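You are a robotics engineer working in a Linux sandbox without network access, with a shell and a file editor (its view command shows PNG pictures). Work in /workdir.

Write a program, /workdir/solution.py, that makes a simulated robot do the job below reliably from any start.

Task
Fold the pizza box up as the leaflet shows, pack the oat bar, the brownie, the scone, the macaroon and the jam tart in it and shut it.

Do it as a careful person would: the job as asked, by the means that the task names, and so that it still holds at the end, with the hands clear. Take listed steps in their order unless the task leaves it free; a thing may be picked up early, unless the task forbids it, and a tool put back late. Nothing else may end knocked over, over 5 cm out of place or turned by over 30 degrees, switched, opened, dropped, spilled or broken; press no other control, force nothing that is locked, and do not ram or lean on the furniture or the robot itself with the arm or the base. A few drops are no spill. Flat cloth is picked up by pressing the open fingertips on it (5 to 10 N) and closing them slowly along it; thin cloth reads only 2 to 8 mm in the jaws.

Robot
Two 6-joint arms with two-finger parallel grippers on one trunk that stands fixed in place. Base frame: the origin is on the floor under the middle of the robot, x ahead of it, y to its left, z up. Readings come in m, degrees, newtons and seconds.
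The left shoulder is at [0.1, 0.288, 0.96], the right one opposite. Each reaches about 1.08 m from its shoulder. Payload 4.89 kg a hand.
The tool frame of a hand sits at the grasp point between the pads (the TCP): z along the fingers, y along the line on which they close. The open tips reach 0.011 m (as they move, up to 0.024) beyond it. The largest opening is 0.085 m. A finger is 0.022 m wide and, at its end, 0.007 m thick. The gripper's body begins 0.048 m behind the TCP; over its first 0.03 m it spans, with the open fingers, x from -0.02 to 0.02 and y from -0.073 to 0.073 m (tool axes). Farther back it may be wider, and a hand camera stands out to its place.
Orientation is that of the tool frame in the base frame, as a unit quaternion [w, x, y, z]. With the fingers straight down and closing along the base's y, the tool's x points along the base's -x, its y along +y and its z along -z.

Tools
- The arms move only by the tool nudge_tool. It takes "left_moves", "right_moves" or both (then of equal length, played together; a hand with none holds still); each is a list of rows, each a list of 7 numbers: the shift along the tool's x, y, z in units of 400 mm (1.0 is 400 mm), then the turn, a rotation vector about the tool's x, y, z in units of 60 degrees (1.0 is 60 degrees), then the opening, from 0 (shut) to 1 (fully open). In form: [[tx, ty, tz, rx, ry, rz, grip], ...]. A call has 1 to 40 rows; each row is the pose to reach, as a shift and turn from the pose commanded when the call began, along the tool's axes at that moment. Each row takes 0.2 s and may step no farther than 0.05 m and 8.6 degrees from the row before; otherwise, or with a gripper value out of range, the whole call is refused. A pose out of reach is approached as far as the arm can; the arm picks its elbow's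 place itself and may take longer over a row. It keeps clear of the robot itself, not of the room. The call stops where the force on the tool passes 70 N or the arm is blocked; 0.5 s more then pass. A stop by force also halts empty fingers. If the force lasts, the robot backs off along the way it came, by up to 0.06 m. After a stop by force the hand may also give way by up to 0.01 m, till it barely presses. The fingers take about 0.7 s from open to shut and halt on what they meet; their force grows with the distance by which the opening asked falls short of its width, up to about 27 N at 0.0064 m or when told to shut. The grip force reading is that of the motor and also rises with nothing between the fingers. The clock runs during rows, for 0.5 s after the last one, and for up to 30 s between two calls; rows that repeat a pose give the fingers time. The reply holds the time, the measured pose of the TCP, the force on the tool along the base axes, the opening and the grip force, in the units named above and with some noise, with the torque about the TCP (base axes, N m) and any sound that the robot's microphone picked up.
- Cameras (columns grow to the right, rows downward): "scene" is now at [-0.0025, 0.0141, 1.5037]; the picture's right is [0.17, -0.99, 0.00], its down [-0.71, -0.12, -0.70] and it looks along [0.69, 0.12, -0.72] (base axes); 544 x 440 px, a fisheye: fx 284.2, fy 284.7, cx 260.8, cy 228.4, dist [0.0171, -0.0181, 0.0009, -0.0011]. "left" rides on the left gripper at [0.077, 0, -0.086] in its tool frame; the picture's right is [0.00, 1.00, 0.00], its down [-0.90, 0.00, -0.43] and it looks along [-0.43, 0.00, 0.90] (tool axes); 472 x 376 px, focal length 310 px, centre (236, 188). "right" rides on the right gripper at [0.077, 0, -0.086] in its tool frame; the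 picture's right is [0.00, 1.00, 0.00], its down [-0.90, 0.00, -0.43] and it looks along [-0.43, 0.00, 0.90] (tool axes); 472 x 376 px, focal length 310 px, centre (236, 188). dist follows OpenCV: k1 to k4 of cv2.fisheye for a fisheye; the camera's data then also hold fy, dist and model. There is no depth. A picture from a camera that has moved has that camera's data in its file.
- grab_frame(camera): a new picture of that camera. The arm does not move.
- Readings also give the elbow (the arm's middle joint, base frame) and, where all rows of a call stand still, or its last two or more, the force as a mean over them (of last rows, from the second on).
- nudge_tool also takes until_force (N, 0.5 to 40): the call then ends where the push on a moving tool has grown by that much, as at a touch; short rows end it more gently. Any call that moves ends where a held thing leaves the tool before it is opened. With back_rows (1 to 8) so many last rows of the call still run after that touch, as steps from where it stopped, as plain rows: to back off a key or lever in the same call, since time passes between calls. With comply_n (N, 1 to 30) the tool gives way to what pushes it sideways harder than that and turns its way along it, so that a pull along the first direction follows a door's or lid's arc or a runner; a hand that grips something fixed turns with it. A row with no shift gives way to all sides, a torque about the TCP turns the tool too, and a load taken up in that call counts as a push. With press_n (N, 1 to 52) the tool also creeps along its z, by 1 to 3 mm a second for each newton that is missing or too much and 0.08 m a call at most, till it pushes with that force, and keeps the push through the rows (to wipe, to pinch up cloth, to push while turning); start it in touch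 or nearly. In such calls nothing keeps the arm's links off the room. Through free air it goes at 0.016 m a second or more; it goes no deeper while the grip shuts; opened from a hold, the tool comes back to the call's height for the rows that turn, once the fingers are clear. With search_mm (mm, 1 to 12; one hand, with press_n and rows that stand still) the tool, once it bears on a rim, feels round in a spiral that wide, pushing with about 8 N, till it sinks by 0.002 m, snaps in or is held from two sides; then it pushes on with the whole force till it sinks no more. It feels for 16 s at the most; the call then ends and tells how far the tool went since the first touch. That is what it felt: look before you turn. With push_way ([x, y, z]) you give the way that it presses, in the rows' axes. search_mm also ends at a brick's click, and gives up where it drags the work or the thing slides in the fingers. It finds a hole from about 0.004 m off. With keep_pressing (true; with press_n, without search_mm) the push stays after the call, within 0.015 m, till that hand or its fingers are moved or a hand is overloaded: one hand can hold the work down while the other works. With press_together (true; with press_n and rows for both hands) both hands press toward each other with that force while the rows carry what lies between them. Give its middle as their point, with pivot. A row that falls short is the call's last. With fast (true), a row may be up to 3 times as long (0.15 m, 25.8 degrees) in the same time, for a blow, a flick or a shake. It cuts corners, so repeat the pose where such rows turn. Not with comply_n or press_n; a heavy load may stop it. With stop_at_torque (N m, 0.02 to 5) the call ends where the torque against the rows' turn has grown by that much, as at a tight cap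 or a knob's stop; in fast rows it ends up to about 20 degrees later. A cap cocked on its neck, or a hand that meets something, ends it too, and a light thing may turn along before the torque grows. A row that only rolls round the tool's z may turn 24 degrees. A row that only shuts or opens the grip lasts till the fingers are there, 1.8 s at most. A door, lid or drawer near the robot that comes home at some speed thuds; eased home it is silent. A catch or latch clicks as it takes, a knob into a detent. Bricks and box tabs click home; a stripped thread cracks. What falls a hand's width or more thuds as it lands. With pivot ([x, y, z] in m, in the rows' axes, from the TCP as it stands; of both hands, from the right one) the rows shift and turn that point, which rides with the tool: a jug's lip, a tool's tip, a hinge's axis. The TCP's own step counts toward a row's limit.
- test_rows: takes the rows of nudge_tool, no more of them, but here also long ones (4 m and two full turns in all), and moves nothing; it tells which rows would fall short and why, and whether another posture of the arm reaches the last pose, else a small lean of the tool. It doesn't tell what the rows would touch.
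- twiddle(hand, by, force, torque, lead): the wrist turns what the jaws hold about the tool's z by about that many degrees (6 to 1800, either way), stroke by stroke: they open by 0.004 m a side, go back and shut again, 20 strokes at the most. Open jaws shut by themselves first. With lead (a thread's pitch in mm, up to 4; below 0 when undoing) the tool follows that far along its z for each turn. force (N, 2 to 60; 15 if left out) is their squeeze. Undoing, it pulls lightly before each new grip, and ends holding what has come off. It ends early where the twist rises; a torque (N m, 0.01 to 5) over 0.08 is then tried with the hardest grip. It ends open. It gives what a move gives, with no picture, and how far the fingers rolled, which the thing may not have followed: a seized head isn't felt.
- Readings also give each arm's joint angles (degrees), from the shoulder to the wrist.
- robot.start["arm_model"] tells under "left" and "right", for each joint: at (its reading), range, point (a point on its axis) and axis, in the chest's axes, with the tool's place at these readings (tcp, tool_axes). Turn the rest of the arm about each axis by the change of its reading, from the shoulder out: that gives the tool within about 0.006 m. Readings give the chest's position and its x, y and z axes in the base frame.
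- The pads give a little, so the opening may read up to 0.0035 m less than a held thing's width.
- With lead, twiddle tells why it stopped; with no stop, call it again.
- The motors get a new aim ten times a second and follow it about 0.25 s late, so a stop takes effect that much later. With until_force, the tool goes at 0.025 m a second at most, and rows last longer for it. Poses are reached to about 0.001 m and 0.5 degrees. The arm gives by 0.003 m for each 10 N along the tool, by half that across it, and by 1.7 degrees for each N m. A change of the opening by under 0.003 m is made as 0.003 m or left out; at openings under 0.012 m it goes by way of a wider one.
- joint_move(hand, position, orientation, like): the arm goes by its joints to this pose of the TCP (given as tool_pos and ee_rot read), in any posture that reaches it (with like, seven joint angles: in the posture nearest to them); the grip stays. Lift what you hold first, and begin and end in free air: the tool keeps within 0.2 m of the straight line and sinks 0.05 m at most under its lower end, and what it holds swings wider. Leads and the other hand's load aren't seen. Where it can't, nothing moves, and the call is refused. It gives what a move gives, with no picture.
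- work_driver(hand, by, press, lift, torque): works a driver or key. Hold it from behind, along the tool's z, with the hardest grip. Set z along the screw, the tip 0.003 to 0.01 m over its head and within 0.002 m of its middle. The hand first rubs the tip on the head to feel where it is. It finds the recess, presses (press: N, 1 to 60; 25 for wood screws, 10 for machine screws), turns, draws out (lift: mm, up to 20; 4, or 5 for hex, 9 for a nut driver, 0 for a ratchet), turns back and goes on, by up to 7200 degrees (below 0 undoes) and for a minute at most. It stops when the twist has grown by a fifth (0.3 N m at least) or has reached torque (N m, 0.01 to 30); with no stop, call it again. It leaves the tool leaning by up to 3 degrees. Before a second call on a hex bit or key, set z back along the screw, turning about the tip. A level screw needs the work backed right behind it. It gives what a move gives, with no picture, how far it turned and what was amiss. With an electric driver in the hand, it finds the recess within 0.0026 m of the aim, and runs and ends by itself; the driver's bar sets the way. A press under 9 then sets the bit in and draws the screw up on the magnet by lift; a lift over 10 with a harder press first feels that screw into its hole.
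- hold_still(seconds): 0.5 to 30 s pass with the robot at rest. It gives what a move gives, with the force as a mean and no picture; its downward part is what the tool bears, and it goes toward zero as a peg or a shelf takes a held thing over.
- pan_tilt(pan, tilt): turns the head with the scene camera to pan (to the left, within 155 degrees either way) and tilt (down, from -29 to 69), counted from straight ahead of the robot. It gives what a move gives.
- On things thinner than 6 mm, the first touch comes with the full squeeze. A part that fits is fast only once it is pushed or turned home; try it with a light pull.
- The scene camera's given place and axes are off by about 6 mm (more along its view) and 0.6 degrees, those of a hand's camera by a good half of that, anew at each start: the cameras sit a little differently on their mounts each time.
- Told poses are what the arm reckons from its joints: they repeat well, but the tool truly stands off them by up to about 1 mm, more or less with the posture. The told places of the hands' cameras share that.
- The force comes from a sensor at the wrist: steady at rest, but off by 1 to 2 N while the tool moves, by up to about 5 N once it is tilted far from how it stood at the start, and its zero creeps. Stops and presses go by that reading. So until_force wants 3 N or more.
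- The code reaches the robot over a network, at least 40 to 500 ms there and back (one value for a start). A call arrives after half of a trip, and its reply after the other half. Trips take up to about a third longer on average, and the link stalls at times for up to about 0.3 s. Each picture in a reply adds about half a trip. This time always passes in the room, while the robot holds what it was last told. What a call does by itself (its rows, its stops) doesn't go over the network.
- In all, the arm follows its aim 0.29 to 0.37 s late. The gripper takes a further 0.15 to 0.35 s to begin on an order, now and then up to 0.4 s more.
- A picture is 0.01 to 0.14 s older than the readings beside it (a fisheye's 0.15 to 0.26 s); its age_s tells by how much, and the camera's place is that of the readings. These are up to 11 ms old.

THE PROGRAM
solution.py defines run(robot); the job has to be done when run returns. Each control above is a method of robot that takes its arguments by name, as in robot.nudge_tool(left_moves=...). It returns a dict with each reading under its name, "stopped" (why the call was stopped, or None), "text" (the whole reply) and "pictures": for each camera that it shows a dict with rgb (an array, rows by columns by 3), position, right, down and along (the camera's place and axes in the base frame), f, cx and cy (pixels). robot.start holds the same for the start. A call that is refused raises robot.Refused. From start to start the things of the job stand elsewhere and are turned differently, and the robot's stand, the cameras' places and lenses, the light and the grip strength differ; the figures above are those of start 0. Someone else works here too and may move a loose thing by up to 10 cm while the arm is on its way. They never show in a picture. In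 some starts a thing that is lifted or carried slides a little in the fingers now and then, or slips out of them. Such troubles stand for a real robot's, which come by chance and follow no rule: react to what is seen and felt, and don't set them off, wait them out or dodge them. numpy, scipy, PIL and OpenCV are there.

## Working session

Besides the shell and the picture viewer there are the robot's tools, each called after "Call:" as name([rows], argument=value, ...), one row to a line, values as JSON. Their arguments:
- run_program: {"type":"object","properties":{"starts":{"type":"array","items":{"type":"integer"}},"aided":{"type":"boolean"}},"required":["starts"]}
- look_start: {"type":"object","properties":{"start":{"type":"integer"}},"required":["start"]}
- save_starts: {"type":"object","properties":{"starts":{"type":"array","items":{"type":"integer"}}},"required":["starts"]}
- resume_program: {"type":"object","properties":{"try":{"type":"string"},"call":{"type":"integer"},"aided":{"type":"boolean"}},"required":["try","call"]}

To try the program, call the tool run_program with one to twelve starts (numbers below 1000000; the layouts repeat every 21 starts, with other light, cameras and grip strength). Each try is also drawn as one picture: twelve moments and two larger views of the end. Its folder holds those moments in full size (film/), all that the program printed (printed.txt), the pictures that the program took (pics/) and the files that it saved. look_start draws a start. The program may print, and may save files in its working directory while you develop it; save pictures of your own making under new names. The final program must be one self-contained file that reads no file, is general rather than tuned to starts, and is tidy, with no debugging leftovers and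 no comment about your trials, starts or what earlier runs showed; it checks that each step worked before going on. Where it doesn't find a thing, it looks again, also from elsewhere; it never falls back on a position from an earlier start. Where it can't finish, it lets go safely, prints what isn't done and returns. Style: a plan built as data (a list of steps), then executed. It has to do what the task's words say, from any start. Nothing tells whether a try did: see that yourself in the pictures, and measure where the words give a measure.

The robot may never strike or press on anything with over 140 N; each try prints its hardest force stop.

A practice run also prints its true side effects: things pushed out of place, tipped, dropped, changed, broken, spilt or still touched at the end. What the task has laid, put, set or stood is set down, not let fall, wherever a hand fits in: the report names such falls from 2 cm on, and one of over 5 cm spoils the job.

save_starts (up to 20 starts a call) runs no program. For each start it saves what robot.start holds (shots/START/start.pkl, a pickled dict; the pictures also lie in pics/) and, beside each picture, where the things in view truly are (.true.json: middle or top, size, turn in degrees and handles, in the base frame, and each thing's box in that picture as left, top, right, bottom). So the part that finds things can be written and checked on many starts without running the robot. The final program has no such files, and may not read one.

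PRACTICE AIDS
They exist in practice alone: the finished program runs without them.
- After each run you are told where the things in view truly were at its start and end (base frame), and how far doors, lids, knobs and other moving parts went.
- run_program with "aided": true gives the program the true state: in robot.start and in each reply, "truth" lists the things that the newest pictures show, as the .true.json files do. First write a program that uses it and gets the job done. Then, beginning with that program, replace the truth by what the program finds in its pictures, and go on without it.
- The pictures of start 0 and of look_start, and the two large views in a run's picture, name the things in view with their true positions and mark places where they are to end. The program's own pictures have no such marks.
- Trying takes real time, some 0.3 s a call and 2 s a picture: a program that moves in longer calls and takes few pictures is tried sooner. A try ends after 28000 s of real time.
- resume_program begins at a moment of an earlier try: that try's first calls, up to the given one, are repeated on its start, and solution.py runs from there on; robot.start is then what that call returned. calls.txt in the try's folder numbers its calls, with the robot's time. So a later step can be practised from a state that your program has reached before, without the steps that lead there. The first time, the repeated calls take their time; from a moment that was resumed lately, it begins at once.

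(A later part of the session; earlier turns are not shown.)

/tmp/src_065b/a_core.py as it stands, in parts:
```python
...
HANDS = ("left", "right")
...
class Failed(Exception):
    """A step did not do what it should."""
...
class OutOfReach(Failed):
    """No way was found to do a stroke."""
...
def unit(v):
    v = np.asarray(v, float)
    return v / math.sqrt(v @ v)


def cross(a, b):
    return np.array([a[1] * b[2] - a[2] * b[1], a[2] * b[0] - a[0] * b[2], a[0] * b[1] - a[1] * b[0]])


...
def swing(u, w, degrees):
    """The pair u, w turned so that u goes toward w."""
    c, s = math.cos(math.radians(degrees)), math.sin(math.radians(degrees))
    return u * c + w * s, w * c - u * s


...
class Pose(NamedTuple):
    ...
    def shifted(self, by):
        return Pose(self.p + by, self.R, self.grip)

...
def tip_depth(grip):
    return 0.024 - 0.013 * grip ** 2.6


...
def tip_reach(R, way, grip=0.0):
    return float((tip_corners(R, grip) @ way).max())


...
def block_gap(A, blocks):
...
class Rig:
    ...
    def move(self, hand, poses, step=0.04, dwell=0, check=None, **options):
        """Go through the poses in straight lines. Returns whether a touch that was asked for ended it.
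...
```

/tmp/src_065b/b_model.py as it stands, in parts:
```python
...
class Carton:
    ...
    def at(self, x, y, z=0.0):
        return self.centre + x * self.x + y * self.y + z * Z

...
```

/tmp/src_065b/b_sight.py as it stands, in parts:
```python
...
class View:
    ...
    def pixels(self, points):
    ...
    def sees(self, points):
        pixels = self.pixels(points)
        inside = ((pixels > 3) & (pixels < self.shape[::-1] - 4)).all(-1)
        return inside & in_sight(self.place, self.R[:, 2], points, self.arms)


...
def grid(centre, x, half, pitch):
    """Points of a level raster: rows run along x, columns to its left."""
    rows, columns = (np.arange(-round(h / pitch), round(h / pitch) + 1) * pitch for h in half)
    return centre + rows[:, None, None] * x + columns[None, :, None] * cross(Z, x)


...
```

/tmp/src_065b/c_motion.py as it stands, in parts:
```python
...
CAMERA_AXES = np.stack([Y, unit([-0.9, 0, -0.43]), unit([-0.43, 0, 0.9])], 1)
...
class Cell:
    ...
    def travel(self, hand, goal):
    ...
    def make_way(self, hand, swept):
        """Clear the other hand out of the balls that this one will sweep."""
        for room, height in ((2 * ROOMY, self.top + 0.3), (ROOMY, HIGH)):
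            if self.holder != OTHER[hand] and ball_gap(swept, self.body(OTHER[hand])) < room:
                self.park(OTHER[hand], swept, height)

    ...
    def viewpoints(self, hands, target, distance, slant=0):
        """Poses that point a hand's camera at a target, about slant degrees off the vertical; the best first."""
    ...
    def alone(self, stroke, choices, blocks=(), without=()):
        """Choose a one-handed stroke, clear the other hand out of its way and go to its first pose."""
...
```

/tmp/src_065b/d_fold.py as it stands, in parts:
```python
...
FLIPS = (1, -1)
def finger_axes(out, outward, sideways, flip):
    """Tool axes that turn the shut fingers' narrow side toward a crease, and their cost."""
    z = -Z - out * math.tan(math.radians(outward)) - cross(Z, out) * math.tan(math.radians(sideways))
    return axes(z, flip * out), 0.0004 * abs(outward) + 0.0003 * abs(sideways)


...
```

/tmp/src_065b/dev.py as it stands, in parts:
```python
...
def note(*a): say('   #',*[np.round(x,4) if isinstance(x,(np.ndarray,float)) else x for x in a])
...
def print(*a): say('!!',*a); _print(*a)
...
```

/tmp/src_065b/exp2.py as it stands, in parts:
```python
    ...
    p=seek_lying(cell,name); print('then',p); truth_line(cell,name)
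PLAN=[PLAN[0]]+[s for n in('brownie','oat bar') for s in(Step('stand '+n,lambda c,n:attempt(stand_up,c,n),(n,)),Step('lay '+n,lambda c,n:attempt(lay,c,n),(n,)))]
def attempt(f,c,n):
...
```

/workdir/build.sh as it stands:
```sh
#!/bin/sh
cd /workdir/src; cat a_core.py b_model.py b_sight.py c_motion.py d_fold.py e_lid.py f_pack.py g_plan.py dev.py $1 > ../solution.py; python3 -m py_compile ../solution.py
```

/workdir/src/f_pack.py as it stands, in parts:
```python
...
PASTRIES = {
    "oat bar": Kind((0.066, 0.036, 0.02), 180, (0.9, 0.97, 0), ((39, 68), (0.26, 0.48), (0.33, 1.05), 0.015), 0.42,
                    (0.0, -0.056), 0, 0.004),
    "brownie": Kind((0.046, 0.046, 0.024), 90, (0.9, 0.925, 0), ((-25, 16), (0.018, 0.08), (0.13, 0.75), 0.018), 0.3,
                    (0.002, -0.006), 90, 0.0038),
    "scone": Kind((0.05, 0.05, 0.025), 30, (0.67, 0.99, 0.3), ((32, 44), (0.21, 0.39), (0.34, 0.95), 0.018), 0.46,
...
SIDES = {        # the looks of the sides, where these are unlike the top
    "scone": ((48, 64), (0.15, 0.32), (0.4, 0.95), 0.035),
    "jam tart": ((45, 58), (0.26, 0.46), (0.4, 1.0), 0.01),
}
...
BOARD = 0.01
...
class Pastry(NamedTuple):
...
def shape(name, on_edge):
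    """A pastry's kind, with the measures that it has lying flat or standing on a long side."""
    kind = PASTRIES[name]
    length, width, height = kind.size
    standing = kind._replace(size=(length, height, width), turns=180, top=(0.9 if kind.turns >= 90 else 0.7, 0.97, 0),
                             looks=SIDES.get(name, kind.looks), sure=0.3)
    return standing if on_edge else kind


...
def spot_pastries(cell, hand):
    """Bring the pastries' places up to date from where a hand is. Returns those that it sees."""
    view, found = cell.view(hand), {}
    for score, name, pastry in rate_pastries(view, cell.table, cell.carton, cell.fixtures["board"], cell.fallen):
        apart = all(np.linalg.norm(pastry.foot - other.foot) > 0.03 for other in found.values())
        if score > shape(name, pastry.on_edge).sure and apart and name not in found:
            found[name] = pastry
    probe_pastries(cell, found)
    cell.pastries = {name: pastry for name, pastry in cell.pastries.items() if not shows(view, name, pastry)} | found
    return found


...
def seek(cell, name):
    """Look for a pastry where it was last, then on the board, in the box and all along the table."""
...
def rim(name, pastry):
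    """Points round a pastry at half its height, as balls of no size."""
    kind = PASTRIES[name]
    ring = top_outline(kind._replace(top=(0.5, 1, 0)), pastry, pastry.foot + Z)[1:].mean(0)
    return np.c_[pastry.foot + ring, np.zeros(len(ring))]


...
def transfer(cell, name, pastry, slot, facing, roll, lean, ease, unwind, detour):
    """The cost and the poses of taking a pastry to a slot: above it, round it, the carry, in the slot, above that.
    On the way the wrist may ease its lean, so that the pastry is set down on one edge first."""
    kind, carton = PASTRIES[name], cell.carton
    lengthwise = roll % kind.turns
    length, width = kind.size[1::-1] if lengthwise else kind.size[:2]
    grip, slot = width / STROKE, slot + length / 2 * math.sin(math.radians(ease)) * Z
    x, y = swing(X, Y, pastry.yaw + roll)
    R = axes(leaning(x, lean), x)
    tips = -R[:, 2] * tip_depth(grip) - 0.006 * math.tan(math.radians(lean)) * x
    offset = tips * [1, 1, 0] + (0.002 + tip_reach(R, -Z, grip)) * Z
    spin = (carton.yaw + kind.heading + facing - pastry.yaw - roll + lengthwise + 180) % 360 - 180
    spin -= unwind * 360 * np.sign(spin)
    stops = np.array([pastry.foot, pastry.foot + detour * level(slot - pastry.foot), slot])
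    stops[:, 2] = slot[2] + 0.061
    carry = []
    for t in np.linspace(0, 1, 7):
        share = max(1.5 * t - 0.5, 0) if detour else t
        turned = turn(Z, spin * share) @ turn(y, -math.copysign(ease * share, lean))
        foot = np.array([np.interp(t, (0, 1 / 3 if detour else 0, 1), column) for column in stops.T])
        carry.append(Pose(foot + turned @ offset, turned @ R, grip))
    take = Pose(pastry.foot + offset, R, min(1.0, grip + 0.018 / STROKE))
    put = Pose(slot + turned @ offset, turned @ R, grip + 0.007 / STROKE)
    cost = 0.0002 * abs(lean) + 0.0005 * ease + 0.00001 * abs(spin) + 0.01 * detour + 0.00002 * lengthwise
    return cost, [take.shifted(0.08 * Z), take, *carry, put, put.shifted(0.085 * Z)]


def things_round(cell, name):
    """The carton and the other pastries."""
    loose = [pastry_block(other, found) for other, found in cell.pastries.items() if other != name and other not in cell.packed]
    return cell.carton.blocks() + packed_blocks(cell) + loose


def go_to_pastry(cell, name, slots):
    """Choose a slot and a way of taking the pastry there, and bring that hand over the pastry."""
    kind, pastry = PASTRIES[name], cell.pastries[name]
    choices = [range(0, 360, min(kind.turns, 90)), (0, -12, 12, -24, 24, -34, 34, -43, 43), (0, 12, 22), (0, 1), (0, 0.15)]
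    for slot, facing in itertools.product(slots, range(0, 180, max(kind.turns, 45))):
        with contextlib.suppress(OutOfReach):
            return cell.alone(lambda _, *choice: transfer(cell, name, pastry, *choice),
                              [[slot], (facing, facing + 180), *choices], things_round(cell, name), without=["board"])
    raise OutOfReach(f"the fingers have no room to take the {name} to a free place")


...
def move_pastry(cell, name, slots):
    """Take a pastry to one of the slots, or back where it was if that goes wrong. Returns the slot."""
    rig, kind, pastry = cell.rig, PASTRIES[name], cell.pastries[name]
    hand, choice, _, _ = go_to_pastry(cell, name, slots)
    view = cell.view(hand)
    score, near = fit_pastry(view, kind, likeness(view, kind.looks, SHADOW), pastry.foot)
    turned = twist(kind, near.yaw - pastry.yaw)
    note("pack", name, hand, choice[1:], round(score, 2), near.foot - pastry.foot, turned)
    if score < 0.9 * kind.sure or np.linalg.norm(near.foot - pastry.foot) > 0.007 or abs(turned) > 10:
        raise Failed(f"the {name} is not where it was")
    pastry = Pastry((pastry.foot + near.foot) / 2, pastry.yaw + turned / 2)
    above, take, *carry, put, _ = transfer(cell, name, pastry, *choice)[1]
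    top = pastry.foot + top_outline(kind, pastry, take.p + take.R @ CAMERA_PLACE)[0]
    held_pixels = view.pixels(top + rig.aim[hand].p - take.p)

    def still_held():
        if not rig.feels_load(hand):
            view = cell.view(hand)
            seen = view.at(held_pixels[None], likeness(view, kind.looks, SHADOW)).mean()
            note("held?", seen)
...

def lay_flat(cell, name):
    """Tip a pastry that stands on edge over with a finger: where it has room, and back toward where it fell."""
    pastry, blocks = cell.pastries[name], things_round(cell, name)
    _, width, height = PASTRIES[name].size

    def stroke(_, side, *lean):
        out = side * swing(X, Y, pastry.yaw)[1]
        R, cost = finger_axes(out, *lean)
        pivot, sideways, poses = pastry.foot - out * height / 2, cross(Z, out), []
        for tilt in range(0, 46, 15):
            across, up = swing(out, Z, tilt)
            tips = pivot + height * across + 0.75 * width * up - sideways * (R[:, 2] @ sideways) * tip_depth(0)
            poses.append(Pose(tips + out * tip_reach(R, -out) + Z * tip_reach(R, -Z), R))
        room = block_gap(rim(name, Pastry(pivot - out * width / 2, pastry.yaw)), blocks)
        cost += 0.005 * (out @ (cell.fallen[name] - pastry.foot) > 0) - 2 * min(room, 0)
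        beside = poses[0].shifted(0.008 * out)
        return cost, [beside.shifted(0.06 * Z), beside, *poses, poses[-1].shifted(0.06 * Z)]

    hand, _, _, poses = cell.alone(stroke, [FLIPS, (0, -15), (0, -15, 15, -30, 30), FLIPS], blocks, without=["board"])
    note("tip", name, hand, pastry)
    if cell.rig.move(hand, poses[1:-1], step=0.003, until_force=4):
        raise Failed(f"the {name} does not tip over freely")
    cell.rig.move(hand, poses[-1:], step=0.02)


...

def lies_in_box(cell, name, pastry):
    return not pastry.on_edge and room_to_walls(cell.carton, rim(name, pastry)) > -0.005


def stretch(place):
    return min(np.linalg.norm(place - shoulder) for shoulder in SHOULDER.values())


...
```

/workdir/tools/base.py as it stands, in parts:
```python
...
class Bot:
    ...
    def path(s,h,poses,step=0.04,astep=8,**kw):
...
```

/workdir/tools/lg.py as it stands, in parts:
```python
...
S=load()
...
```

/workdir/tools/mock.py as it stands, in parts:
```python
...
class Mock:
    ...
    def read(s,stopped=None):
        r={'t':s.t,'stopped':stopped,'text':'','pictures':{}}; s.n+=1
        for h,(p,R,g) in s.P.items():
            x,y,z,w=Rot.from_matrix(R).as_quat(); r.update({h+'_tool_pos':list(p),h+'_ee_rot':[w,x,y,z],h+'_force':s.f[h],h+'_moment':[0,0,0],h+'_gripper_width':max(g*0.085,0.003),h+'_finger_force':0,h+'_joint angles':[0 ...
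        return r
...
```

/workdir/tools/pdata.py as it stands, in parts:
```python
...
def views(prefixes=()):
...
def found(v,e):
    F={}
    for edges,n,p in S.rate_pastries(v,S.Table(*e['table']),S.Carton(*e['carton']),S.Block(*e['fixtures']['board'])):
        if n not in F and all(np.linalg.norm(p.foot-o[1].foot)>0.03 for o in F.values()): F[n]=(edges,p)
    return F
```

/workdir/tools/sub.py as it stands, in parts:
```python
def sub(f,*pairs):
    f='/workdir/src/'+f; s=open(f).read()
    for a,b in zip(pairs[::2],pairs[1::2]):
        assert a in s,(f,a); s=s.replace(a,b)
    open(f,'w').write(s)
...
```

```bash
cd /workdir && python3 - <<'E'
import sys; sys.path.insert(0,'tools')
from sub import *
sub('f_pack.py','sure=0.3)','sure=0.28)',
'''        apart = all(np.linalg.norm(pastry.foot - other.foot) > 0.03 for other in found.values())
''','''        apart = all(np.linalg.norm(pastry.foot - other.foot) > 0.03 for other in found.values())
        if pastry.on_edge:
            apart &= block_gap(np.array([[*pastry.foot + 0.01 * Z, 0]]), things_round(cell, name)) > 0.002
''',
'''    kind, carton = PASTRIES[name], cell.carton
    lengthwise''','''    kind, carton = shape(name, pastry.on_edge), cell.carton
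    lengthwise''',
'''    kind, pastry = PASTRIES[name], cell.pastries[name]
    choices''','''    pastry = cell.pastries[name]
    kind = shape(name, pastry.on_edge)
    choices''',
'''    rig, kind, pastry = cell.rig, PASTRIES[name], cell.pastries[name]
    hand, choice, _, _ = go''','''    rig, pastry = cell.rig, cell.pastries[name]
    kind = shape(name, pastry.on_edge)
    hand, choice, _, _ = go''',
'''    if score < 0.9 * kind.sure or np.linalg.norm(near.foot - pastry.foot) > 0.007 or abs(turned) > 10:
        raise Failed(f"the {name} is not where it was")
    pastry = Pastry((pastry.foot + near.foot) / 2, pastry.yaw + turned / 2)
''','''    if score > 0.9 * kind.sure and np.linalg.norm(near.foot - pastry.foot) < 0.007 and abs(turned) < 10:
        pastry = pastry._replace(foot=(pastry.foot + near.foot) / 2, yaw=pastry.yaw + turned / 2)
    elif not pastry.on_edge:
        raise Failed(f"the {name} is not where it was")
''')
s=open('src/f_pack.py').read()
a=s.index('def lay_flat'); b=s.index('def lies_in_box')
s=s[:a]+'''def face_hue(cell, name, side):
    """The hue of one face of a pastry that stands on edge, seen aslant."""
    pastry, (_, width, height) = cell.pastries[name], PASTRIES[name].size
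    along, out = swing(X, Y, pastry.yaw + 90 - 90 * side)
    middle = pastry.foot + out * height / 2 + Z * width / 2
    _, option, body = max(cell.viewpoints(HANDS, middle, 0.25, slant=30), default=(0, None, None),
                          key=lambda entry: entry[0] + 0.06 * min(-out @ entry[1].poses[0].R @ CAMERA_AXES[:, 2], 0.6))
    if option is None:
        raise OutOfReach(f"the {name} cannot be seen from the side")
    cell.make_way(option.hand, body)
    cell.travel(option.hand, option.poses[0])
    view = cell.view(option.hand)
    face = np.array([[middle + a * along + b * Z for a in (-0.006, 0, 0.006)] for b in (-0.005, 0, 0.005)])
    note("face", side, view.at(view.pixels(face), view.looks)[..., 0].round().tolist())
    return np.median(view.at(view.pixels(face), view.looks)[..., 0])


def roomy_places(cell, name):
    """Places on the board that are far from the other pastries; the best first."""
    board, blocks = cell.fixtures["board"], things_round(cell, name)
    places = grid(board.centre * [1, 1, 0] + (cell.top + BOARD) * Z, board.R[:, 0], board.half[:2] - 0.06, 0.02)
    return sorted(places.reshape(-1, 3), key=lambda place: 0.1 * stretch(place)
                  - min(block_gap(np.array([[*place, 0]]), blocks), 0.065))[:6]


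def lay_flat(cell, name, may_carry):
    """Tip a pastry that stands on edge over with a finger: onto its base, which is yellower than a top that is unlike
    the sides, or else back toward where it fell. One that has no room for that is carried to a freer place instead."""
    pastry, blocks = cell.pastries[name], things_round(cell, name)
    _, width, height = PASTRIES[name].size
    sides = [min(FLIPS, key=lambda side: face_hue(cell, name, side))] if name in SIDES else FLIPS

    def room(side):
        foot = pastry.foot - side * swing(X, Y, pastry.yaw)[1] * (height + width) / 2
        return block_gap(rim(name, Pastry(foot, pastry.yaw)), blocks)

    def stroke(_, side, *lean):
        out = side * swing(X, Y, pastry.yaw)[1]
        R, cost = finger_axes(out, *lean)
        pivot, sideways, poses = pastry.foot - out * height / 2, cross(Z, out), []
        for tilt in range(0, 46, 15):
            across, up = swing(out, Z, tilt)
            tips = pivot + height * across + 0.75 * width * up - sideways * (R[:, 2] @ sideways) * tip_depth(0)
            poses.append(Pose(tips + out * tip_reach(R, -out) + Z * tip_reach(R, -Z), R))
        cost += 0.005 * (out @ (cell.fallen[name] - pastry.foot) > 0) - 2 * min(room(side), 0)
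        beside = poses[0].shifted(0.008 * out)
        return cost, [beside.shifted(0.06 * Z), beside, *poses, poses[-1].shifted(0.06 * Z)]

    note("room", sides, [room(side) for side in FLIPS])
    if may_carry and max(map(room, sides)) < 0:
        with contextlib.suppress(OutOfReach):
            return move_pastry(cell, name, roomy_places(cell, name))
    hand, _, _, poses = cell.alone(stroke, [sides, (0, -15), (0, -15, 15, -30, 30), FLIPS], blocks, without=["board"])
    note("tip", name, hand, pastry)
    if cell.rig.move(hand, poses[1:-1], step=0.003, until_force=4):
        raise Failed(f"the {name} does not tip over freely")
    cell.rig.move(hand, poses[-1:], step=0.02)


def seek_lying(cell, name):
    """Find a pastry, and lay it flat if two looks show it on edge."""
    for attempt in range(4):
        if not all(seek(cell, name).on_edge for _ in range(2)):
            return cell.pastries[name]
        lay_flat(cell, name, may_carry=not attempt)
    raise Failed(f"the {name} stays on edge")


'''+s[b:]
open('src/f_pack.py','w').write(s)
E
./build.sh; sed -n 205,223p src/a_core.py; grep -n "FLIPS =\|def finger_axes" -A6 src/d_fold.py | head -30
cat > /tmp/ev3.py <<'E'
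import sys,os,time; sys.path.insert(0,'/workdir/tools')
from pdata import *
for run,nm,foot,yaw in(('065_start446','jam tart',None,166),('063_start360','scone',None,3)):
  for tag,v,T,e in views([run]):
    t=T.get(nm)
    if not t or not 60<t['tilt']<120: continue
    c=np.array(t['centre'])+[0.001,0,0]; _,w,h=S.PASTRIES[nm].size
    for side in(1,-1):
        along,out=S.swing(S.X,S.Y,yaw+90-90*side); m=c+out*h/2; s=S.unit(v.place-m)@out
        if s>0.2 and v.sees(m[None]).all():
            face=np.array([[m+a*along+b*S.Z for a in(-0.006,0,0.006)] for b in(-0.005,0,0.005)]); L=v.at(v.pixels(face),v.looks)
            print(tag,side,round(s,2),'hue',np.median(L[...,0]).round(),'col',np.exp(np.median(L[...,1])).round(3),'br',np.exp(np.median(L[...,2])).round(2))
E
python3 /tmp/ev3.py
```

```text
def ball_gap(A, B):
    square = (A[:, :3] ** 2).sum(1)[:, None] + (B[:, :3] ** 2).sum(1) - 2 * A[:, :3] @ B[:, :3].T
    a, b = (radii + 0.004 * (radii > 0.042) for radii in (A[:, 3], B[:, 3]))
    return float((np.sqrt(np.maximum(square, 0)) - a[:, None] - b).min())


def block_gap(A, blocks):
    if not blocks:
        return 1.0
    centre, R, half, rounding = (np.array(part) for part in zip(*blocks))
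    out = np.abs((A[None, :, :3] - centre[:, None]) @ R) - half[:, None]
    distance = np.linalg.norm(np.maximum(out, 0), axis=2) + np.minimum(out.max(2), 0)
    return float((distance - rounding[:, None] - A[:, 3]).min())


# ---------------------------------------------------------------- driving the robot

7:FLIPS = (1, -1)
8-
9-
10:def finger_axes(out, outward, sideways, flip):
11-    """Tool axes that turn the shut fingers' narrow side toward a crease, and their cost."""
12-    z = -Z - out * math.tan(math.radians(outward)) - cross(Z, out) * math.tan(math.radians(sideways))
13-    return axes(z, flip * out), 0.0004 * abs(outward) + 0.0003 * abs(sideways)
14-
15-
16-def lift_edge(cell, name, alongs, spots, to=55):
065_start446:76 -1 0.39 hue 23.0 col 0.024 br 0.03
065_start446:79 1 0.49 hue 14.0 col 0.152 br 0.15
065_start446:89 -1 0.36 hue 37.0 col 0.089 br 0.09
065_start446:105 -1 0.37 hue 39.0 col 0.091 br 0.1
065_start446:129 1 0.25 hue 28.0 col 0.136 br 0.2
065_start446:137 -1 0.43 hue 41.0 col 0.102 br 0.11
065_start446:139 1 0.33 hue 21.0 col 0.117 br 0.15
063_start360:18 1 0.22 hue 49.0 col 0.201 br 0.45
063_start360:20 1 0.22 hue 51.0 col 0.186 br 0.42
063_start360:22 1 0.37 hue 50.0 col 0.175 br 0.39
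```

```bash
cd /workdir && sed -i "s/for n in('brownie','oat bar')/for n in('scone','jam tart')/" src/exp2.py && ./build.sh exp2.py
```

```text
(no output)
```

Call:
run_program(starts=[360,363,365,366,369,371], aided=true)

```text
start 360: the program ran to its end; ended at 369 s after 175 calls; force stops 0; side effects: none; picture: runs/066_start360/film.png
truly, at the start (base frame, m): pizza box middle [0.628, -0.379, 0.741], turned 150.0 degrees; oat bar middle [0.933, -0.173, 0.76], turned -137.0 degrees; pizza box inside top [0.627, -0.38, 0.743], turned 150.0 degrees; brownie middle [1.001, -0.1, 0.762], turned 143.0 degrees; scone middle [0.847, -0.145, 0.763], turned 157.0 degrees; macaroon middle [0.904, -0.078, 0.763], turned 47.0 degrees; jam tart middle [0.965, -0.015, 0.76], turned 47.0 degrees; pizza box right back ear middle [0.466, -0.426, 0.741], turned to 0.0 degrees (shut 90.0, open 0.0); pizza box right side middle [0.527, -0.321, 0.741], turned to 0.0 degrees (shut 90.0, open 0.0); pizza box back wall middle [0.567, -0.484, 0.741], turned to -0.0 degrees (shut 90.0, open 0.0); pizza box right lid wing middle [0.415, -0.535, 0.741], turned to 0.0 degrees (shut 90.0, open 0.0); pizza box right front ear middle [0.588, -0.215, 0.741], turned to -0.0 degrees (shut 90.0, open 0.0); pizza box lid middle [0.509, -0.585, 0.741], turned to 0.0 degrees (shut 90.0, open 0.0); pizza box front wall middle [0.689, -0.273, 0.741], turned to -0.0 degrees (shut 90.0, open 0.0); pizza box left back ear middle [0.668, -0.542, 0.741], turned to 0.0 degrees (shut 90.0, open 0.0); pizza box wall top middle [0.703, -0.249, 0.741], turned to -0.0 degrees (shut 90.0, open 0.0)
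truly, at the end (base frame, m): pizza box middle [0.628, -0.379, 0.741], turned 150.0 degrees; oat bar middle [0.933, -0.173, 0.76], turned -137.0 degrees; pizza box inside top [0.627, -0.38, 0.743], turned 150.0 degrees; brownie middle [1.001, -0.1, 0.762], turned 143.0 degrees; scone middle [0.845, -0.103, 0.761], turned -151.0 degrees; macaroon middle [0.904, -0.078, 0.763], turned 47.0 degrees; jam tart middle [0.965, -0.015, 0.76], turned 47.0 degrees; serving board middle [0.937, -0.108, 0.745], turned 137.0 degrees; pizza box inner wall middle [0.717, -0.225, 0.741], turned to -0.0 degrees (shut 90.0, open 0.0); pizza box wall top middle [0.703, -0.249, 0.741], turned to -0.0 degrees (shut 90.0, open 0.0); pizza box front wall middle [0.689, -0.273, 0.741], turned to 0.0 degrees (shut 90.0, open 0.0); pizza box right front ear middle [0.588, -0.215, 0.742], turned to 0.0 degrees (shut 90.0, open 0.0)
truly, parts that move: pizza box right back ear turns from 90 (shut) to 0 (open) degrees: 0 at the start, 0 to 0 on the way, 0 at the end; pizza box right side turns from 90 (shut) to 0 (open) degrees: 0 at the start, 0 to 0 on the way, 0 at the end; pizza box back wall turns from 90 (shut) to 0 (open) degrees: -0 at the start, -0 to -0 on the way, 0 at the end; pizza box right lid wing turns from 90 (shut) to 0 (open) degrees: 0 at the start, 0 to 0 on the way, 0 at the end; pizza box right front ear turns from 90 (shut) to 0 (open) degrees: -0 at the start, -0 to -0 on the way, 0 at the end; pizza box lid turns from 90 (shut) to 0 (open) degrees: 0 at the start, 0 to 0 on the way, 0 at the end; pizza box front wall turns from 90 (shut) to 0 (open) degrees: -0 at the start, -0 to -0 on the way, 0 at the end; pizza box left back ear turns from 90 (shut) to 0 (open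) degrees: 0 at the start, 0 to 0 on the way, 0 at the end
   truth scone [[0.847, -0.145, 0.763], 157.0, 0]
seen Pastry(foot=array([ 0.85634256, -0.09124611,  0.74956326]), yaw=np.float64(152.0), on_edge=True)
   truth scone [[0.845, -0.103, 0.761], -151.0, 173]
lay scone failed the scone stays on edge
   truth jam tart [[0.965, -0.015, 0.76], 47.0, 0]
stand_up jam tart failed it is out of reach
seen Pastry(foot=array([ 0.96524692, -0.01476309,  0.74956326]), yaw=np.float64(0.0), on_edge=False)
   truth jam tart [[0.965, -0.015, 0.76], 47.0, 0]
then Pastry(foot=array([ 0.9655314 , -0.01423146,  0.74956326]), yaw=np.float64(0.0), on_edge=False)
   truth jam tart [[0.965, -0.015, 0.76], 47.0, 0]
The box is folded, packed and shut.

start 363: the program ran to its end; ended at 221 s after 105 calls; force stops 0; side effects: none; picture: runs/066_start363/film.png
truly, at the start (base frame, m): pizza box middle [0.774, 0.055, 0.741], turned 178.0 degrees; oat bar middle [0.85, 0.407, 0.76], turned -146.0 degrees; pizza box inside top [0.774, 0.053, 0.743], turned 178.0 degrees; brownie middle [0.928, 0.47, 0.762], turned 134.0 degrees; scone middle [0.768, 0.449, 0.763], turned 148.0 degrees; macaroon middle [0.835, 0.506, 0.763], turned 38.0 degrees; jam tart middle [0.905, 0.559, 0.76], turned 38.0 degrees; pizza box right back ear middle [0.652, -0.061, 0.741], turned to 0.0 degrees (shut 90.0, open 0.0); pizza box right side middle [0.657, 0.06, 0.741], turned to 0.0 degrees (shut 90.0, open 0.0); pizza box right lid wing middle [0.657, -0.182, 0.741], turned to 0.0 degrees (shut 90.0, open 0.0); pizza box back wall middle [0.769, -0.067, 0.741], turned to -0.0 degrees (shut 90.0, open 0.0); pizza box right front ear middle [0.663, 0.182, 0.741], turned to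 -0.0 degrees (shut 90.0, open 0.0); pizza box lid middle [0.764, -0.183, 0.741], turned to 0.0 degrees (shut 90.0, open 0.0); pizza box front wall middle [0.779, 0.177, 0.741], turned to -0.0 degrees (shut 90.0, open 0.0); pizza box wall top middle [0.781, 0.205, 0.741], turned to -0.0 degrees (shut 90.0, open 0.0); pizza box left back ear middle [0.885, -0.071, 0.741], turned to 0.0 degrees (shut 90.0, open 0.0)
truly, at the end (base frame, m): pizza box middle [0.774, 0.055, 0.741], turned 178.0 degrees; oat bar middle [0.85, 0.407, 0.76], turned -146.0 degrees; pizza box inside top [0.774, 0.053, 0.743], turned 178.0 degrees; brownie middle [0.928, 0.47, 0.762], turned 134.0 degrees; scone middle [0.807, 0.465, 0.761], turned 67.0 degrees; macaroon middle [0.835, 0.506, 0.763], turned 38.0 degrees; jam tart middle [0.905, 0.559, 0.76], turned 38.0 degrees; serving board middle [0.863, 0.471, 0.745], turned 128.0 degrees; pizza box inner wall middle [0.782, 0.233, 0.741], turned to -0.0 degrees (shut 90.0, open 0.0); pizza box right lid wing middle [0.657, -0.182, 0.742], turned to 0.0 degrees (shut 90.0, open 0.0); pizza box wall top middle [0.781, 0.205, 0.741], turned to -0.0 degrees (shut 90.0, open 0.0); pizza box left front ear middle [0.896, 0.172, 0.742], turned to 0.0 degrees (shut 90.0, open 0.0); pizza box lid flap middle [0.759, -0.295, 0.741], turned to 0.0 degrees (shut 90.0, open 0.0); pizza box front wall middle [0.779, 0.177, 0.741], turned to 0.0 degrees (shut 90.0, open 0.0)
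truly, parts that move: pizza box right back ear turns from 90 (shut) to 0 (open) degrees: 0 at the start, 0 to 0 on the way, 0 at the end; pizza box right side turns from 90 (shut) to 0 (open) degrees: 0 at the start, 0 to 0 on the way, 0 at the end; pizza box right lid wing turns from 90 (shut) to 0 (open) degrees: 0 at the start, 0 to 0 on the way, 0 at the end; pizza box back wall turns from 90 (shut) to 0 (open) degrees: -0 at the start, -0 to -0 on the way, 0 at the end; pizza box right front ear turns from 90 (shut) to 0 (open) degrees: -0 at the start, -0 to -0 on the way, 0 at the end; pizza box lid turns from 90 (shut) to 0 (open) degrees: 0 at the start, 0 to 0 on the way, -0 at the end; pizza box front wall turns from 90 (shut) to 0 (open) degrees: -0 at the start, -0 to -0 on the way, 0 at the end; pizza box wall top turns from 90 (shut) to 0 (open) degrees: -0 at the start, -0 to -0 on the way, -0 at the end
   truth scone [[0.768, 0.449, 0.763], 148.0, 0]
lay scone failed the scone was not found
   truth jam tart [[0.905, 0.559, 0.76], 38.0, 0]
stand_up jam tart failed it is out of reach
seen Pastry(foot=array([0.90522211, 0.55907787, 0.75014214]), yaw=np.float64(0.0), on_edge=False)
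   truth jam tart [[0.905, 0.559, 0.76], 38.0, 0]
then Pastry(foot=array([0.90535994, 0.5595309 , 0.75014214]), yaw=np.float64(0.0), on_edge=False)
   truth jam tart [[0.905, 0.559, 0.76], 38.0, 0]
The box is folded, packed and shut.

start 365: the program ran to its end; ended at 187 s after 78 calls; force stops 0; side effects: none; picture: runs/066_start365/film.png
truly, at the start (base frame, m): pizza box middle [0.749, 0.086, 0.741], turned -174.0 degrees; oat bar middle [0.867, 0.519, 0.76], turned 44.0 degrees; pizza box inside top [0.75, 0.085, 0.743], turned -174.0 degrees; brownie middle [0.8, 0.444, 0.762], turned -36.0 degrees; scone middle [0.954, 0.492, 0.763], turned -22.0 degrees; macaroon middle [0.898, 0.424, 0.763], turned -132.0 degrees; jam tart middle [0.837, 0.36, 0.76], turned -132.0 degrees; pizza box right back ear middle [0.645, -0.046, 0.741], turned to 0.0 degrees (shut 90.0, open 0.0); pizza box right lid wing middle [0.667, -0.164, 0.741], turned to 0.0 degrees (shut 90.0, open 0.0); pizza box right side middle [0.633, 0.075, 0.741], turned to 0.0 degrees (shut 90.0, open 0.0); pizza box back wall middle [0.761, -0.035, 0.741], turned to -0.0 degrees (shut 90.0, open 0.0); pizza box lid middle [0.772, -0.151, 0.741], turned to 0.0 degrees (shut 90.0, open 0.0); pizza box right front ear middle [0.622, 0.197, 0.741], turned to -0.0 degrees (shut 90.0, open 0.0); pizza box inner wall middle [0.732, 0.264, 0.741], turned to 0.0 degrees (shut 90.0, open 0.0); pizza box lid flap middle [0.783, -0.262, 0.741], turned to 0.0 degrees (shut 90.0, open 0.0); pizza box wall top middle [0.735, 0.236, 0.741], turned to -0.0 degrees (shut 90.0, open 0.0)
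truly, at the end (base frame, m): pizza box middle [0.749, 0.086, 0.741], turned -174.0 degrees; oat bar middle [0.867, 0.519, 0.76], turned 44.0 degrees; pizza box inside top [0.75, 0.085, 0.743], turned -174.0 degrees; brownie middle [0.8, 0.444, 0.762], turned -36.0 degrees; scone middle [0.954, 0.492, 0.763], turned -22.0 degrees; macaroon middle [0.898, 0.424, 0.763], turned -132.0 degrees; jam tart middle [0.86, 0.349, 0.76], turned -73.0 degrees; serving board middle [0.865, 0.453, 0.745], turned -42.0 degrees; pizza box inner wall middle [0.732, 0.264, 0.741], turned to -0.0 degrees (shut 90.0, open 0.0); pizza box left front ear middle [0.854, 0.219, 0.742], turned to -0.0 degrees (shut 90.0, open 0.0); pizza box wall top middle [0.735, 0.236, 0.741], turned to -0.0 degrees (shut 90.0, open 0.0); pizza box front wall middle [0.738, 0.208, 0.741], turned to -0.0 degrees (shut 90.0, open 0.0); pizza box right front ear middle [0.622, 0.197, 0.742], turned to -0.0 degrees (shut 90.0, open 0.0); pizza box left side middle [0.866, 0.098, 0.742], turned to 0.0 degrees (shut 90.0, open 0.0); leaflet middle [1.038, 0.038, 0.888], turned -91.0 degrees; pizza box right side middle [0.633, 0.075, 0.741], turned to 0.0 degrees (shut 90.0, open 0.0)
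truly, parts that move: pizza box right back ear turns from 90 (shut) to 0 (open) degrees: 0 at the start, 0 to 0 on the way, 0 at the end; pizza box right lid wing turns from 90 (shut) to 0 (open) degrees: 0 at the start, 0 to 0 on the way, 0 at the end; pizza box right side turns from 90 (shut) to 0 (open) degrees: 0 at the start, 0 to 0 on the way, 0 at the end; pizza box back wall turns from 90 (shut) to 0 (open) degrees: -0 at the start, -0 to -0 on the way, 0 at the end; pizza box lid turns from 90 (shut) to 0 (open) degrees: 0 at the start, 0 to 0 on the way, 0 at the end; pizza box right front ear turns from 90 (shut) to 0 (open) degrees: -0 at the start, -0 to -0 on the way, -0 at the end; pizza box inner wall turns from 90 (shut) to 0 (open) degrees: 0 at the start, 0 to 0 on the way, -0 at the end; pizza box lid flap turns from 90 (shut) to 0 (open) degrees: 0 at the start, 0 to 0 on the way, 0 at the end
   truth scone [[0.954, 0.492, 0.763], -22.0, 0]
stand_up scone failed it is out of reach
seen Pastry(foot=array([0.95336524, 0.49103834, 0.74972925]), yaw=np.float64(0.0), on_edge=False)
   truth scone [[0.954, 0.492, 0.763], -22.0, 0]
then Pastry(foot=array([0.95345703, 0.49152844, 0.74972925]), yaw=np.float64(0.0), on_edge=False)
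   truth scone [[0.954, 0.492, 0.763], -22.0, 0]
   truth jam tart [[0.837, 0.36, 0.76], -132.0, 0]
seen Pastry(foot=array([0.83254044, 0.36103305, 0.74972925]), yaw=np.float64(60.0), on_edge=True)
   truth jam tart [[0.832, 0.363, 0.773], -113.0, 85]
then Pastry(foot=array([0.8591366 , 0.34888743, 0.74972925]), yaw=np.float64(0.0), on_edge=False)
   truth jam tart [[0.86, 0.349, 0.76], -73.0, 0]
The box is folded, packed and shut.

start 366: the program ran to its end; ended at 177 s after 80 calls; force stops 0; side effects: none; picture: runs/066_start366/film.png
truly, at the start (base frame, m): pizza box middle [0.778, 0.022, 0.741], turned 168.0 degrees; oat bar middle [0.845, 0.451, 0.76], turned 59.0 degrees; pizza box inside top [0.778, 0.02, 0.743], turned 168.0 degrees; brownie middle [0.799, 0.362, 0.762], turned -21.0 degrees; scone middle [0.936, 0.448, 0.763], turned -7.0 degrees; macaroon middle [0.899, 0.368, 0.763], turned -117.0 degrees; jam tart middle [0.857, 0.29, 0.76], turned -117.0 degrees; pizza box right back ear middle [0.639, -0.073, 0.741], turned to 0.0 degrees (shut 90.0, open 0.0); pizza box right side middle [0.664, 0.046, 0.741], turned to 0.0 degrees (shut 90.0, open 0.0); pizza box right lid wing middle [0.623, -0.193, 0.741], turned to 0.0 degrees (shut 90.0, open 0.0); pizza box back wall middle [0.753, -0.098, 0.741], turned to -0.0 degrees (shut 90.0, open 0.0); pizza box lid middle [0.728, -0.211, 0.741], turned to 0.0 degrees (shut 90.0, open 0.0); pizza box right front ear middle [0.69, 0.166, 0.741], turned to -0.0 degrees (shut 90.0, open 0.0); pizza box lid flap middle [0.705, -0.321, 0.741], turned to 0.0 degrees (shut 90.0, open 0.0); pizza box front wall middle [0.803, 0.141, 0.741], turned to -0.0 degrees (shut 90.0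, open 0.0); pizza box left back ear middle [0.867, -0.121, 0.741], turned to 0.0 degrees (shut 90.0, open 0.0)
truly, at the end (base frame, m): pizza box middle [0.778, 0.022, 0.741], turned 168.0 degrees; oat bar middle [0.845, 0.451, 0.76], turned 59.0 degrees; pizza box inside top [0.778, 0.02, 0.743], turned 168.0 degrees; brownie middle [0.799, 0.362, 0.762], turned -21.0 degrees; scone middle [0.936, 0.448, 0.763], turned -7.0 degrees; macaroon middle [0.899, 0.368, 0.763], turned -117.0 degrees; jam tart middle [0.877, 0.279, 0.76], turned -57.0 degrees; serving board middle [0.859, 0.388, 0.745], turned -27.0 degrees; pizza box inner wall middle [0.815, 0.196, 0.742], turned to -0.0 degrees (shut 90.0, open 0.0); pizza box wall top middle [0.809, 0.168, 0.742], turned to -0.0 degrees (shut 90.0, open 0.0); pizza box front wall middle [0.803, 0.141, 0.741], turned to 0.0 degrees (shut 90.0, open 0.0); pizza box left front ear middle [0.917, 0.117, 0.742], turned to 0.0 degrees (shut 90.0, open 0.0); pizza box right front ear middle [0.69, 0.166, 0.742], turned to 0.0 degrees (shut 90.0, open 0.0); pizza box left side middle [0.892, -0.003, 0.741], turned to 0.0 degrees (shut 90.0, open 0.0); pizza box right side middle [0.664, 0.046, 0.741], turned to 0.0 degrees (shut 90.0, open 0.0); leaflet middle [1.034, -0.02, 0.888], turned -90.0 degrees
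truly, parts that move: pizza box right back ear turns from 90 (shut) to 0 (open) degrees: 0 at the start, 0 to 0 on the way, 0 at the end; pizza box right side turns from 90 (shut) to 0 (open) degrees: 0 at the start, 0 to 0 on the way, 0 at the end; pizza box right lid wing turns from 90 (shut) to 0 (open) degrees: 0 at the start, 0 to 0 on the way, 0 at the end; pizza box back wall turns from 90 (shut) to 0 (open) degrees: -0 at the start, -0 to -0 on the way, 0 at the end; pizza box lid turns from 90 (shut) to 0 (open) degrees: 0 at the start, 0 to 0 on the way, 0 at the end; pizza box right front ear turns from 90 (shut) to 0 (open) degrees: -0 at the start, -0 to -0 on the way, 0 at the end; pizza box lid flap turns from 90 (shut) to 0 (open) degrees: 0 at the start, 0 to 0 on the way, 0 at the end; pizza box front wall turns from 90 (shut) to 0 (open) degrees: -0 at the start, -0 to -0 on the way, 0 at the end
   truth scone [[0.936, 0.448, 0.763], -7.0, 0]
stand_up scone failed it is out of reach
seen Pastry(foot=array([0.93559597, 0.44626554, 0.74963044]), yaw=np.float64(0.0), on_edge=False)
   truth scone [[0.936, 0.448, 0.763], -7.0, 0]
then Pastry(foot=array([0.93615389, 0.44674275, 0.74963044]), yaw=np.float64(0.0), on_edge=False)
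   truth scone [[0.936, 0.448, 0.763], -7.0, 0]
   truth jam tart [[0.857, 0.29, 0.76], -117.0, 0]
seen Pastry(foot=array([0.85133178, 0.29137928, 0.74963044]), yaw=np.float64(57.0), on_edge=True)
   truth jam tart [[0.85, 0.294, 0.773], -110.0, 85]
then Pastry(foot=array([0.87784643, 0.27829232, 0.74963044]), yaw=np.float64(0.0), on_edge=False)
   truth jam tart [[0.877, 0.279, 0.76], -57.0, 0]
The box is folded, packed and shut.

start 369: the program ran to its end; ended at 236 s after 101 calls; force stops 0; side effects: none; picture: runs/066_start369/film.png
truly, at the start (base frame, m): pizza box middle [0.725, 0.065, 0.741], turned -165.0 degrees; oat bar middle [0.728, 0.333, 0.76], turned -164.0 degrees; pizza box inside top [0.726, 0.064, 0.743], turned -165.0 degrees; brownie middle [0.822, 0.366, 0.762], turned 116.0 degrees; scone middle [0.665, 0.398, 0.763], turned 130.0 degrees; macaroon middle [0.746, 0.43, 0.763], turned 20.0 degrees; jam tart middle [0.83, 0.458, 0.76], turned 20.0 degrees; pizza box right side middle [0.613, 0.035, 0.741], turned to 0.0 degrees (shut 90.0, open 0.0); pizza box right back ear middle [0.644, -0.082, 0.741], turned to 0.0 degrees (shut 90.0, open 0.0); pizza box right front ear middle [0.581, 0.154, 0.741], turned to -0.0 degrees (shut 90.0, open 0.0); pizza box back wall middle [0.757, -0.053, 0.741], turned to -0.0 degrees (shut 90.0, open 0.0); pizza box front wall middle [0.694, 0.183, 0.741], turned to -0.0 degrees (shut 90.0, open 0.0); pizza box wall top middle [0.687, 0.21, 0.741], turned to -0.0 degrees (shut 90.0, open 0.0); pizza box right lid wing middle [0.684, -0.196, 0.741], turned to 0.0 degrees (shut 90.0, open 0.0); pizza box inner wall middle [0.68, 0.237, 0.741], turned to 0.0 degrees (shut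 90.0, open 0.0); pizza box lid middle [0.787, -0.165, 0.741], turned to 0.0 degrees (shut 90.0, open 0.0)
truly, at the end (base frame, m): pizza box middle [0.725, 0.065, 0.741], turned -165.0 degrees; oat bar middle [0.728, 0.333, 0.76], turned -164.0 degrees; pizza box inside top [0.726, 0.064, 0.743], turned -165.0 degrees; brownie middle [0.822, 0.366, 0.762], turned 116.0 degrees; scone middle [0.633, 0.399, 0.763], turned 124.0 degrees; macaroon middle [0.711, 0.412, 0.763], turned 17.0 degrees; jam tart middle [0.841, 0.481, 0.76], turned 176.0 degrees; serving board middle [0.761, 0.389, 0.745], turned 110.0 degrees; pizza box left front ear middle [0.807, 0.213, 0.742], turned to 0.0 degrees (shut 90.0, open 0.0); pizza box inner wall middle [0.68, 0.237, 0.741], turned to -0.0 degrees (shut 90.0, open 0.0); pizza box wall top middle [0.687, 0.21, 0.741], turned to -0.0 degrees (shut 90.0, open 0.0); pizza box front wall middle [0.694, 0.183, 0.741], turned to -0.0 degrees (shut 90.0, open 0.0); pizza box left side middle [0.838, 0.095, 0.741], turned to 0.0 degrees (shut 90.0, open 0.0); pizza box right front ear middle [0.581, 0.154, 0.742], turned to 0.0 degrees (shut 90.0, open 0.0); leaflet middle [0.984, 0.03, 0.888], turned -90.0 degrees; pizza box right lid wing middle [0.684, -0.196, 0.741], turned to 0.0 degrees (shut 90.0, open 0.0)
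truly, parts that move: pizza box right side turns from 90 (shut) to 0 (open) degrees: 0 at the start, 0 to 0 on the way, 0 at the end; pizza box right back ear turns from 90 (shut) to 0 (open) degrees: 0 at the start, 0 to 0 on the way, 0 at the end; pizza box right front ear turns from 90 (shut) to 0 (open) degrees: -0 at the start, -0 to -0 on the way, 0 at the end; pizza box back wall turns from 90 (shut) to 0 (open) degrees: -0 at the start, -0 to -0 on the way, 0 at the end; pizza box front wall turns from 90 (shut) to 0 (open) degrees: -0 at the start, -0 to -0 on the way, -0 at the end; pizza box wall top turns from 90 (shut) to 0 (open) degrees: -0 at the start, -0 to -0 on the way, -0 at the end; pizza box right lid wing turns from 90 (shut) to 0 (open) degrees: 0 at the start, 0 to 0 on the way, 0 at the end; pizza box inner wall turns from 90 (shut) to 0 (open) degrees: 0 at the start, 0 to 0 on the way, -0 at the end
   truth scone [[0.665, 0.398, 0.763], 130.0, 0]
seen Pastry(foot=array([0.67183107, 0.39789818, 0.75006338]), yaw=np.float64(92.0), on_edge=True)
   truth scone [[0.672, 0.398, 0.774], 91.0, 94]
then Pastry(foot=array([0.63528115, 0.3999205 , 0.75006338]), yaw=np.float64(0.0), on_edge=False)
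   truth scone [[0.633, 0.399, 0.763], 124.0, 0]
   truth jam tart [[0.83, 0.458, 0.76], 20.0, 0]
seen Pastry(foot=array([0.82768265, 0.45624057, 0.75006338]), yaw=np.float64(145.0), on_edge=True)
   truth jam tart [[0.825, 0.455, 0.773], 151.0, 85]
then Pastry(foot=array([0.84034058, 0.48158303, 0.75006338]), yaw=np.float64(0.0), on_edge=False)
   truth jam tart [[0.841, 0.481, 0.76], 176.0, 0]
The box is folded, packed and shut.

start 371: the program ran to its end; ended at 204 s after 86 calls; force stops 0; side effects: none; picture: runs/066_start371/film.png
truly, at the start (base frame, m): pizza box middle [0.574, -0.533, 0.741], turned 137.0 degrees; oat bar middle [0.806, -0.198, 0.76], turned 67.0 degrees; pizza box inside top [0.573, -0.534, 0.743], turned 137.0 degrees; brownie middle [0.774, -0.293, 0.762], turned -13.0 degrees; scone middle [0.897, -0.19, 0.763], turned 1.0 degrees; macaroon middle [0.871, -0.274, 0.763], turned -109.0 degrees; jam tart middle [0.841, -0.356, 0.76], turned -109.0 degrees; leaflet middle [0.69, -0.7, 0.888], turned -135.0 degrees; pizza box back wall middle [0.491, -0.622, 0.741], turned to -0.0 degrees (shut 90.0, open 0.0); pizza box right back ear middle [0.407, -0.542, 0.741], turned to 0.0 degrees (shut 90.0, open 0.0); pizza box right side middle [0.489, -0.453, 0.741], turned to 0.0 degrees (shut 90.0, open 0.0); pizza box left back ear middle [0.576, -0.701, 0.741], turned to 0.0 degrees (shut 90.0, open 0.0); pizza box left side middle [0.66, -0.613, 0.741], turned to 0.0 degrees (shut 90.0, open 0.0); pizza box lid middle [0.411, -0.707, 0.741], turned to 0.0 degrees (shut 90.0, open 0.0); pizza box right lid wing middle [0.331, -0.636, 0.741], turned to 0.0 degrees (shut 90.0, open 0.0); pizza box left lid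 wing middle [0.487, -0.782, 0.741], turned to 0.0 degrees (shut 90.0, open 0.0)
truly, at the end (base frame, m): pizza box middle [0.574, -0.533, 0.741], turned 137.0 degrees; oat bar middle [0.806, -0.198, 0.76], turned 67.0 degrees; pizza box inside top [0.573, -0.534, 0.743], turned 137.0 degrees; brownie middle [0.774, -0.293, 0.762], turned -13.0 degrees; scone middle [0.896, -0.189, 0.763], turned -1.0 degrees; macaroon middle [0.871, -0.274, 0.763], turned -109.0 degrees; jam tart middle [0.836, -0.385, 0.76], turned -27.0 degrees; serving board middle [0.83, -0.259, 0.745], turned -19.0 degrees; pizza box inner wall middle [0.696, -0.403, 0.741], turned to -0.0 degrees (shut 90.0, open 0.0); pizza box wall top middle [0.677, -0.424, 0.741], turned to -0.0 degrees (shut 90.0, open 0.0); pizza box left front ear middle [0.743, -0.524, 0.742], turned to 0.0 degrees (shut 90.0, open 0.0); pizza box front wall middle [0.658, -0.444, 0.741], turned to -0.0 degrees (shut 90.0, open 0.0); pizza box right front ear middle [0.573, -0.364, 0.742], turned to 0.0 degrees (shut 90.0, open 0.0); pizza box left side middle [0.66, -0.613, 0.741], turned to 0.0 degrees (shut 90.0, open 0.0); leaflet middle [0.69, -0.7, 0.888], turned -135.0 degrees; pizza box right side middle [0.489, -0.453, 0.741], turned to 0.0 degrees (shut 90.0, open 0.0)
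truly, parts that move: pizza box back wall turns from 90 (shut) to 0 (open) degrees: -0 at the start, -0 to -0 on the way, 0 at the end; pizza box right back ear turns from 90 (shut) to 0 (open) degrees: 0 at the start, 0 to 0 on the way, 0 at the end; pizza box right side turns from 90 (shut) to 0 (open) degrees: 0 at the start, 0 to 0 on the way, 0 at the end; pizza box left back ear turns from 90 (shut) to 0 (open) degrees: 0 at the start, 0 to 0 on the way, 0 at the end; pizza box left side turns from 90 (shut) to 0 (open) degrees: 0 at the start, 0 to 0 on the way, 0 at the end; pizza box lid turns from 90 (shut) to 0 (open) degrees: 0 at the start, 0 to 0 on the way, 0 at the end; pizza box right lid wing turns from 90 (shut) to 0 (open) degrees: 0 at the start, 0 to 0 on the way, 0 at the end; pizza box left lid wing turns from 90 (shut) to 0 (open) degrees: 0 at the start, 0 to 0 on the way, 0 at the end
   truth scone [[0.897, -0.19, 0.763], 1.0, 0]
seen Pastry(foot=array([ 0.89489564, -0.18911184,  0.75026483]), yaw=np.float64(0.0), on_edge=False)
   truth scone [[0.896, -0.189, 0.763], -1.0, 0]
then Pastry(foot=array([ 0.8955794 , -0.18869287,  0.75026483]), yaw=np.float64(0.0), on_edge=False)
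   truth scone [[0.896, -0.189, 0.763], -1.0, 0]
   truth jam tart [[0.841, -0.356, 0.76], -109.0, 0]
seen Pastry(foot=array([ 0.83579505, -0.3541268 ,  0.75026483]), yaw=np.float64(0.0), on_edge=True)
   truth jam tart [[0.836, -0.354, 0.773], -2.0, 85]
then Pastry(foot=array([ 0.83473443, -0.3851162 ,  0.75026483]), yaw=np.float64(0.0), on_edge=False)
   truth jam tart [[0.836, -0.385, 0.76], -27.0, 0]
The box is folded, packed and shut.
```

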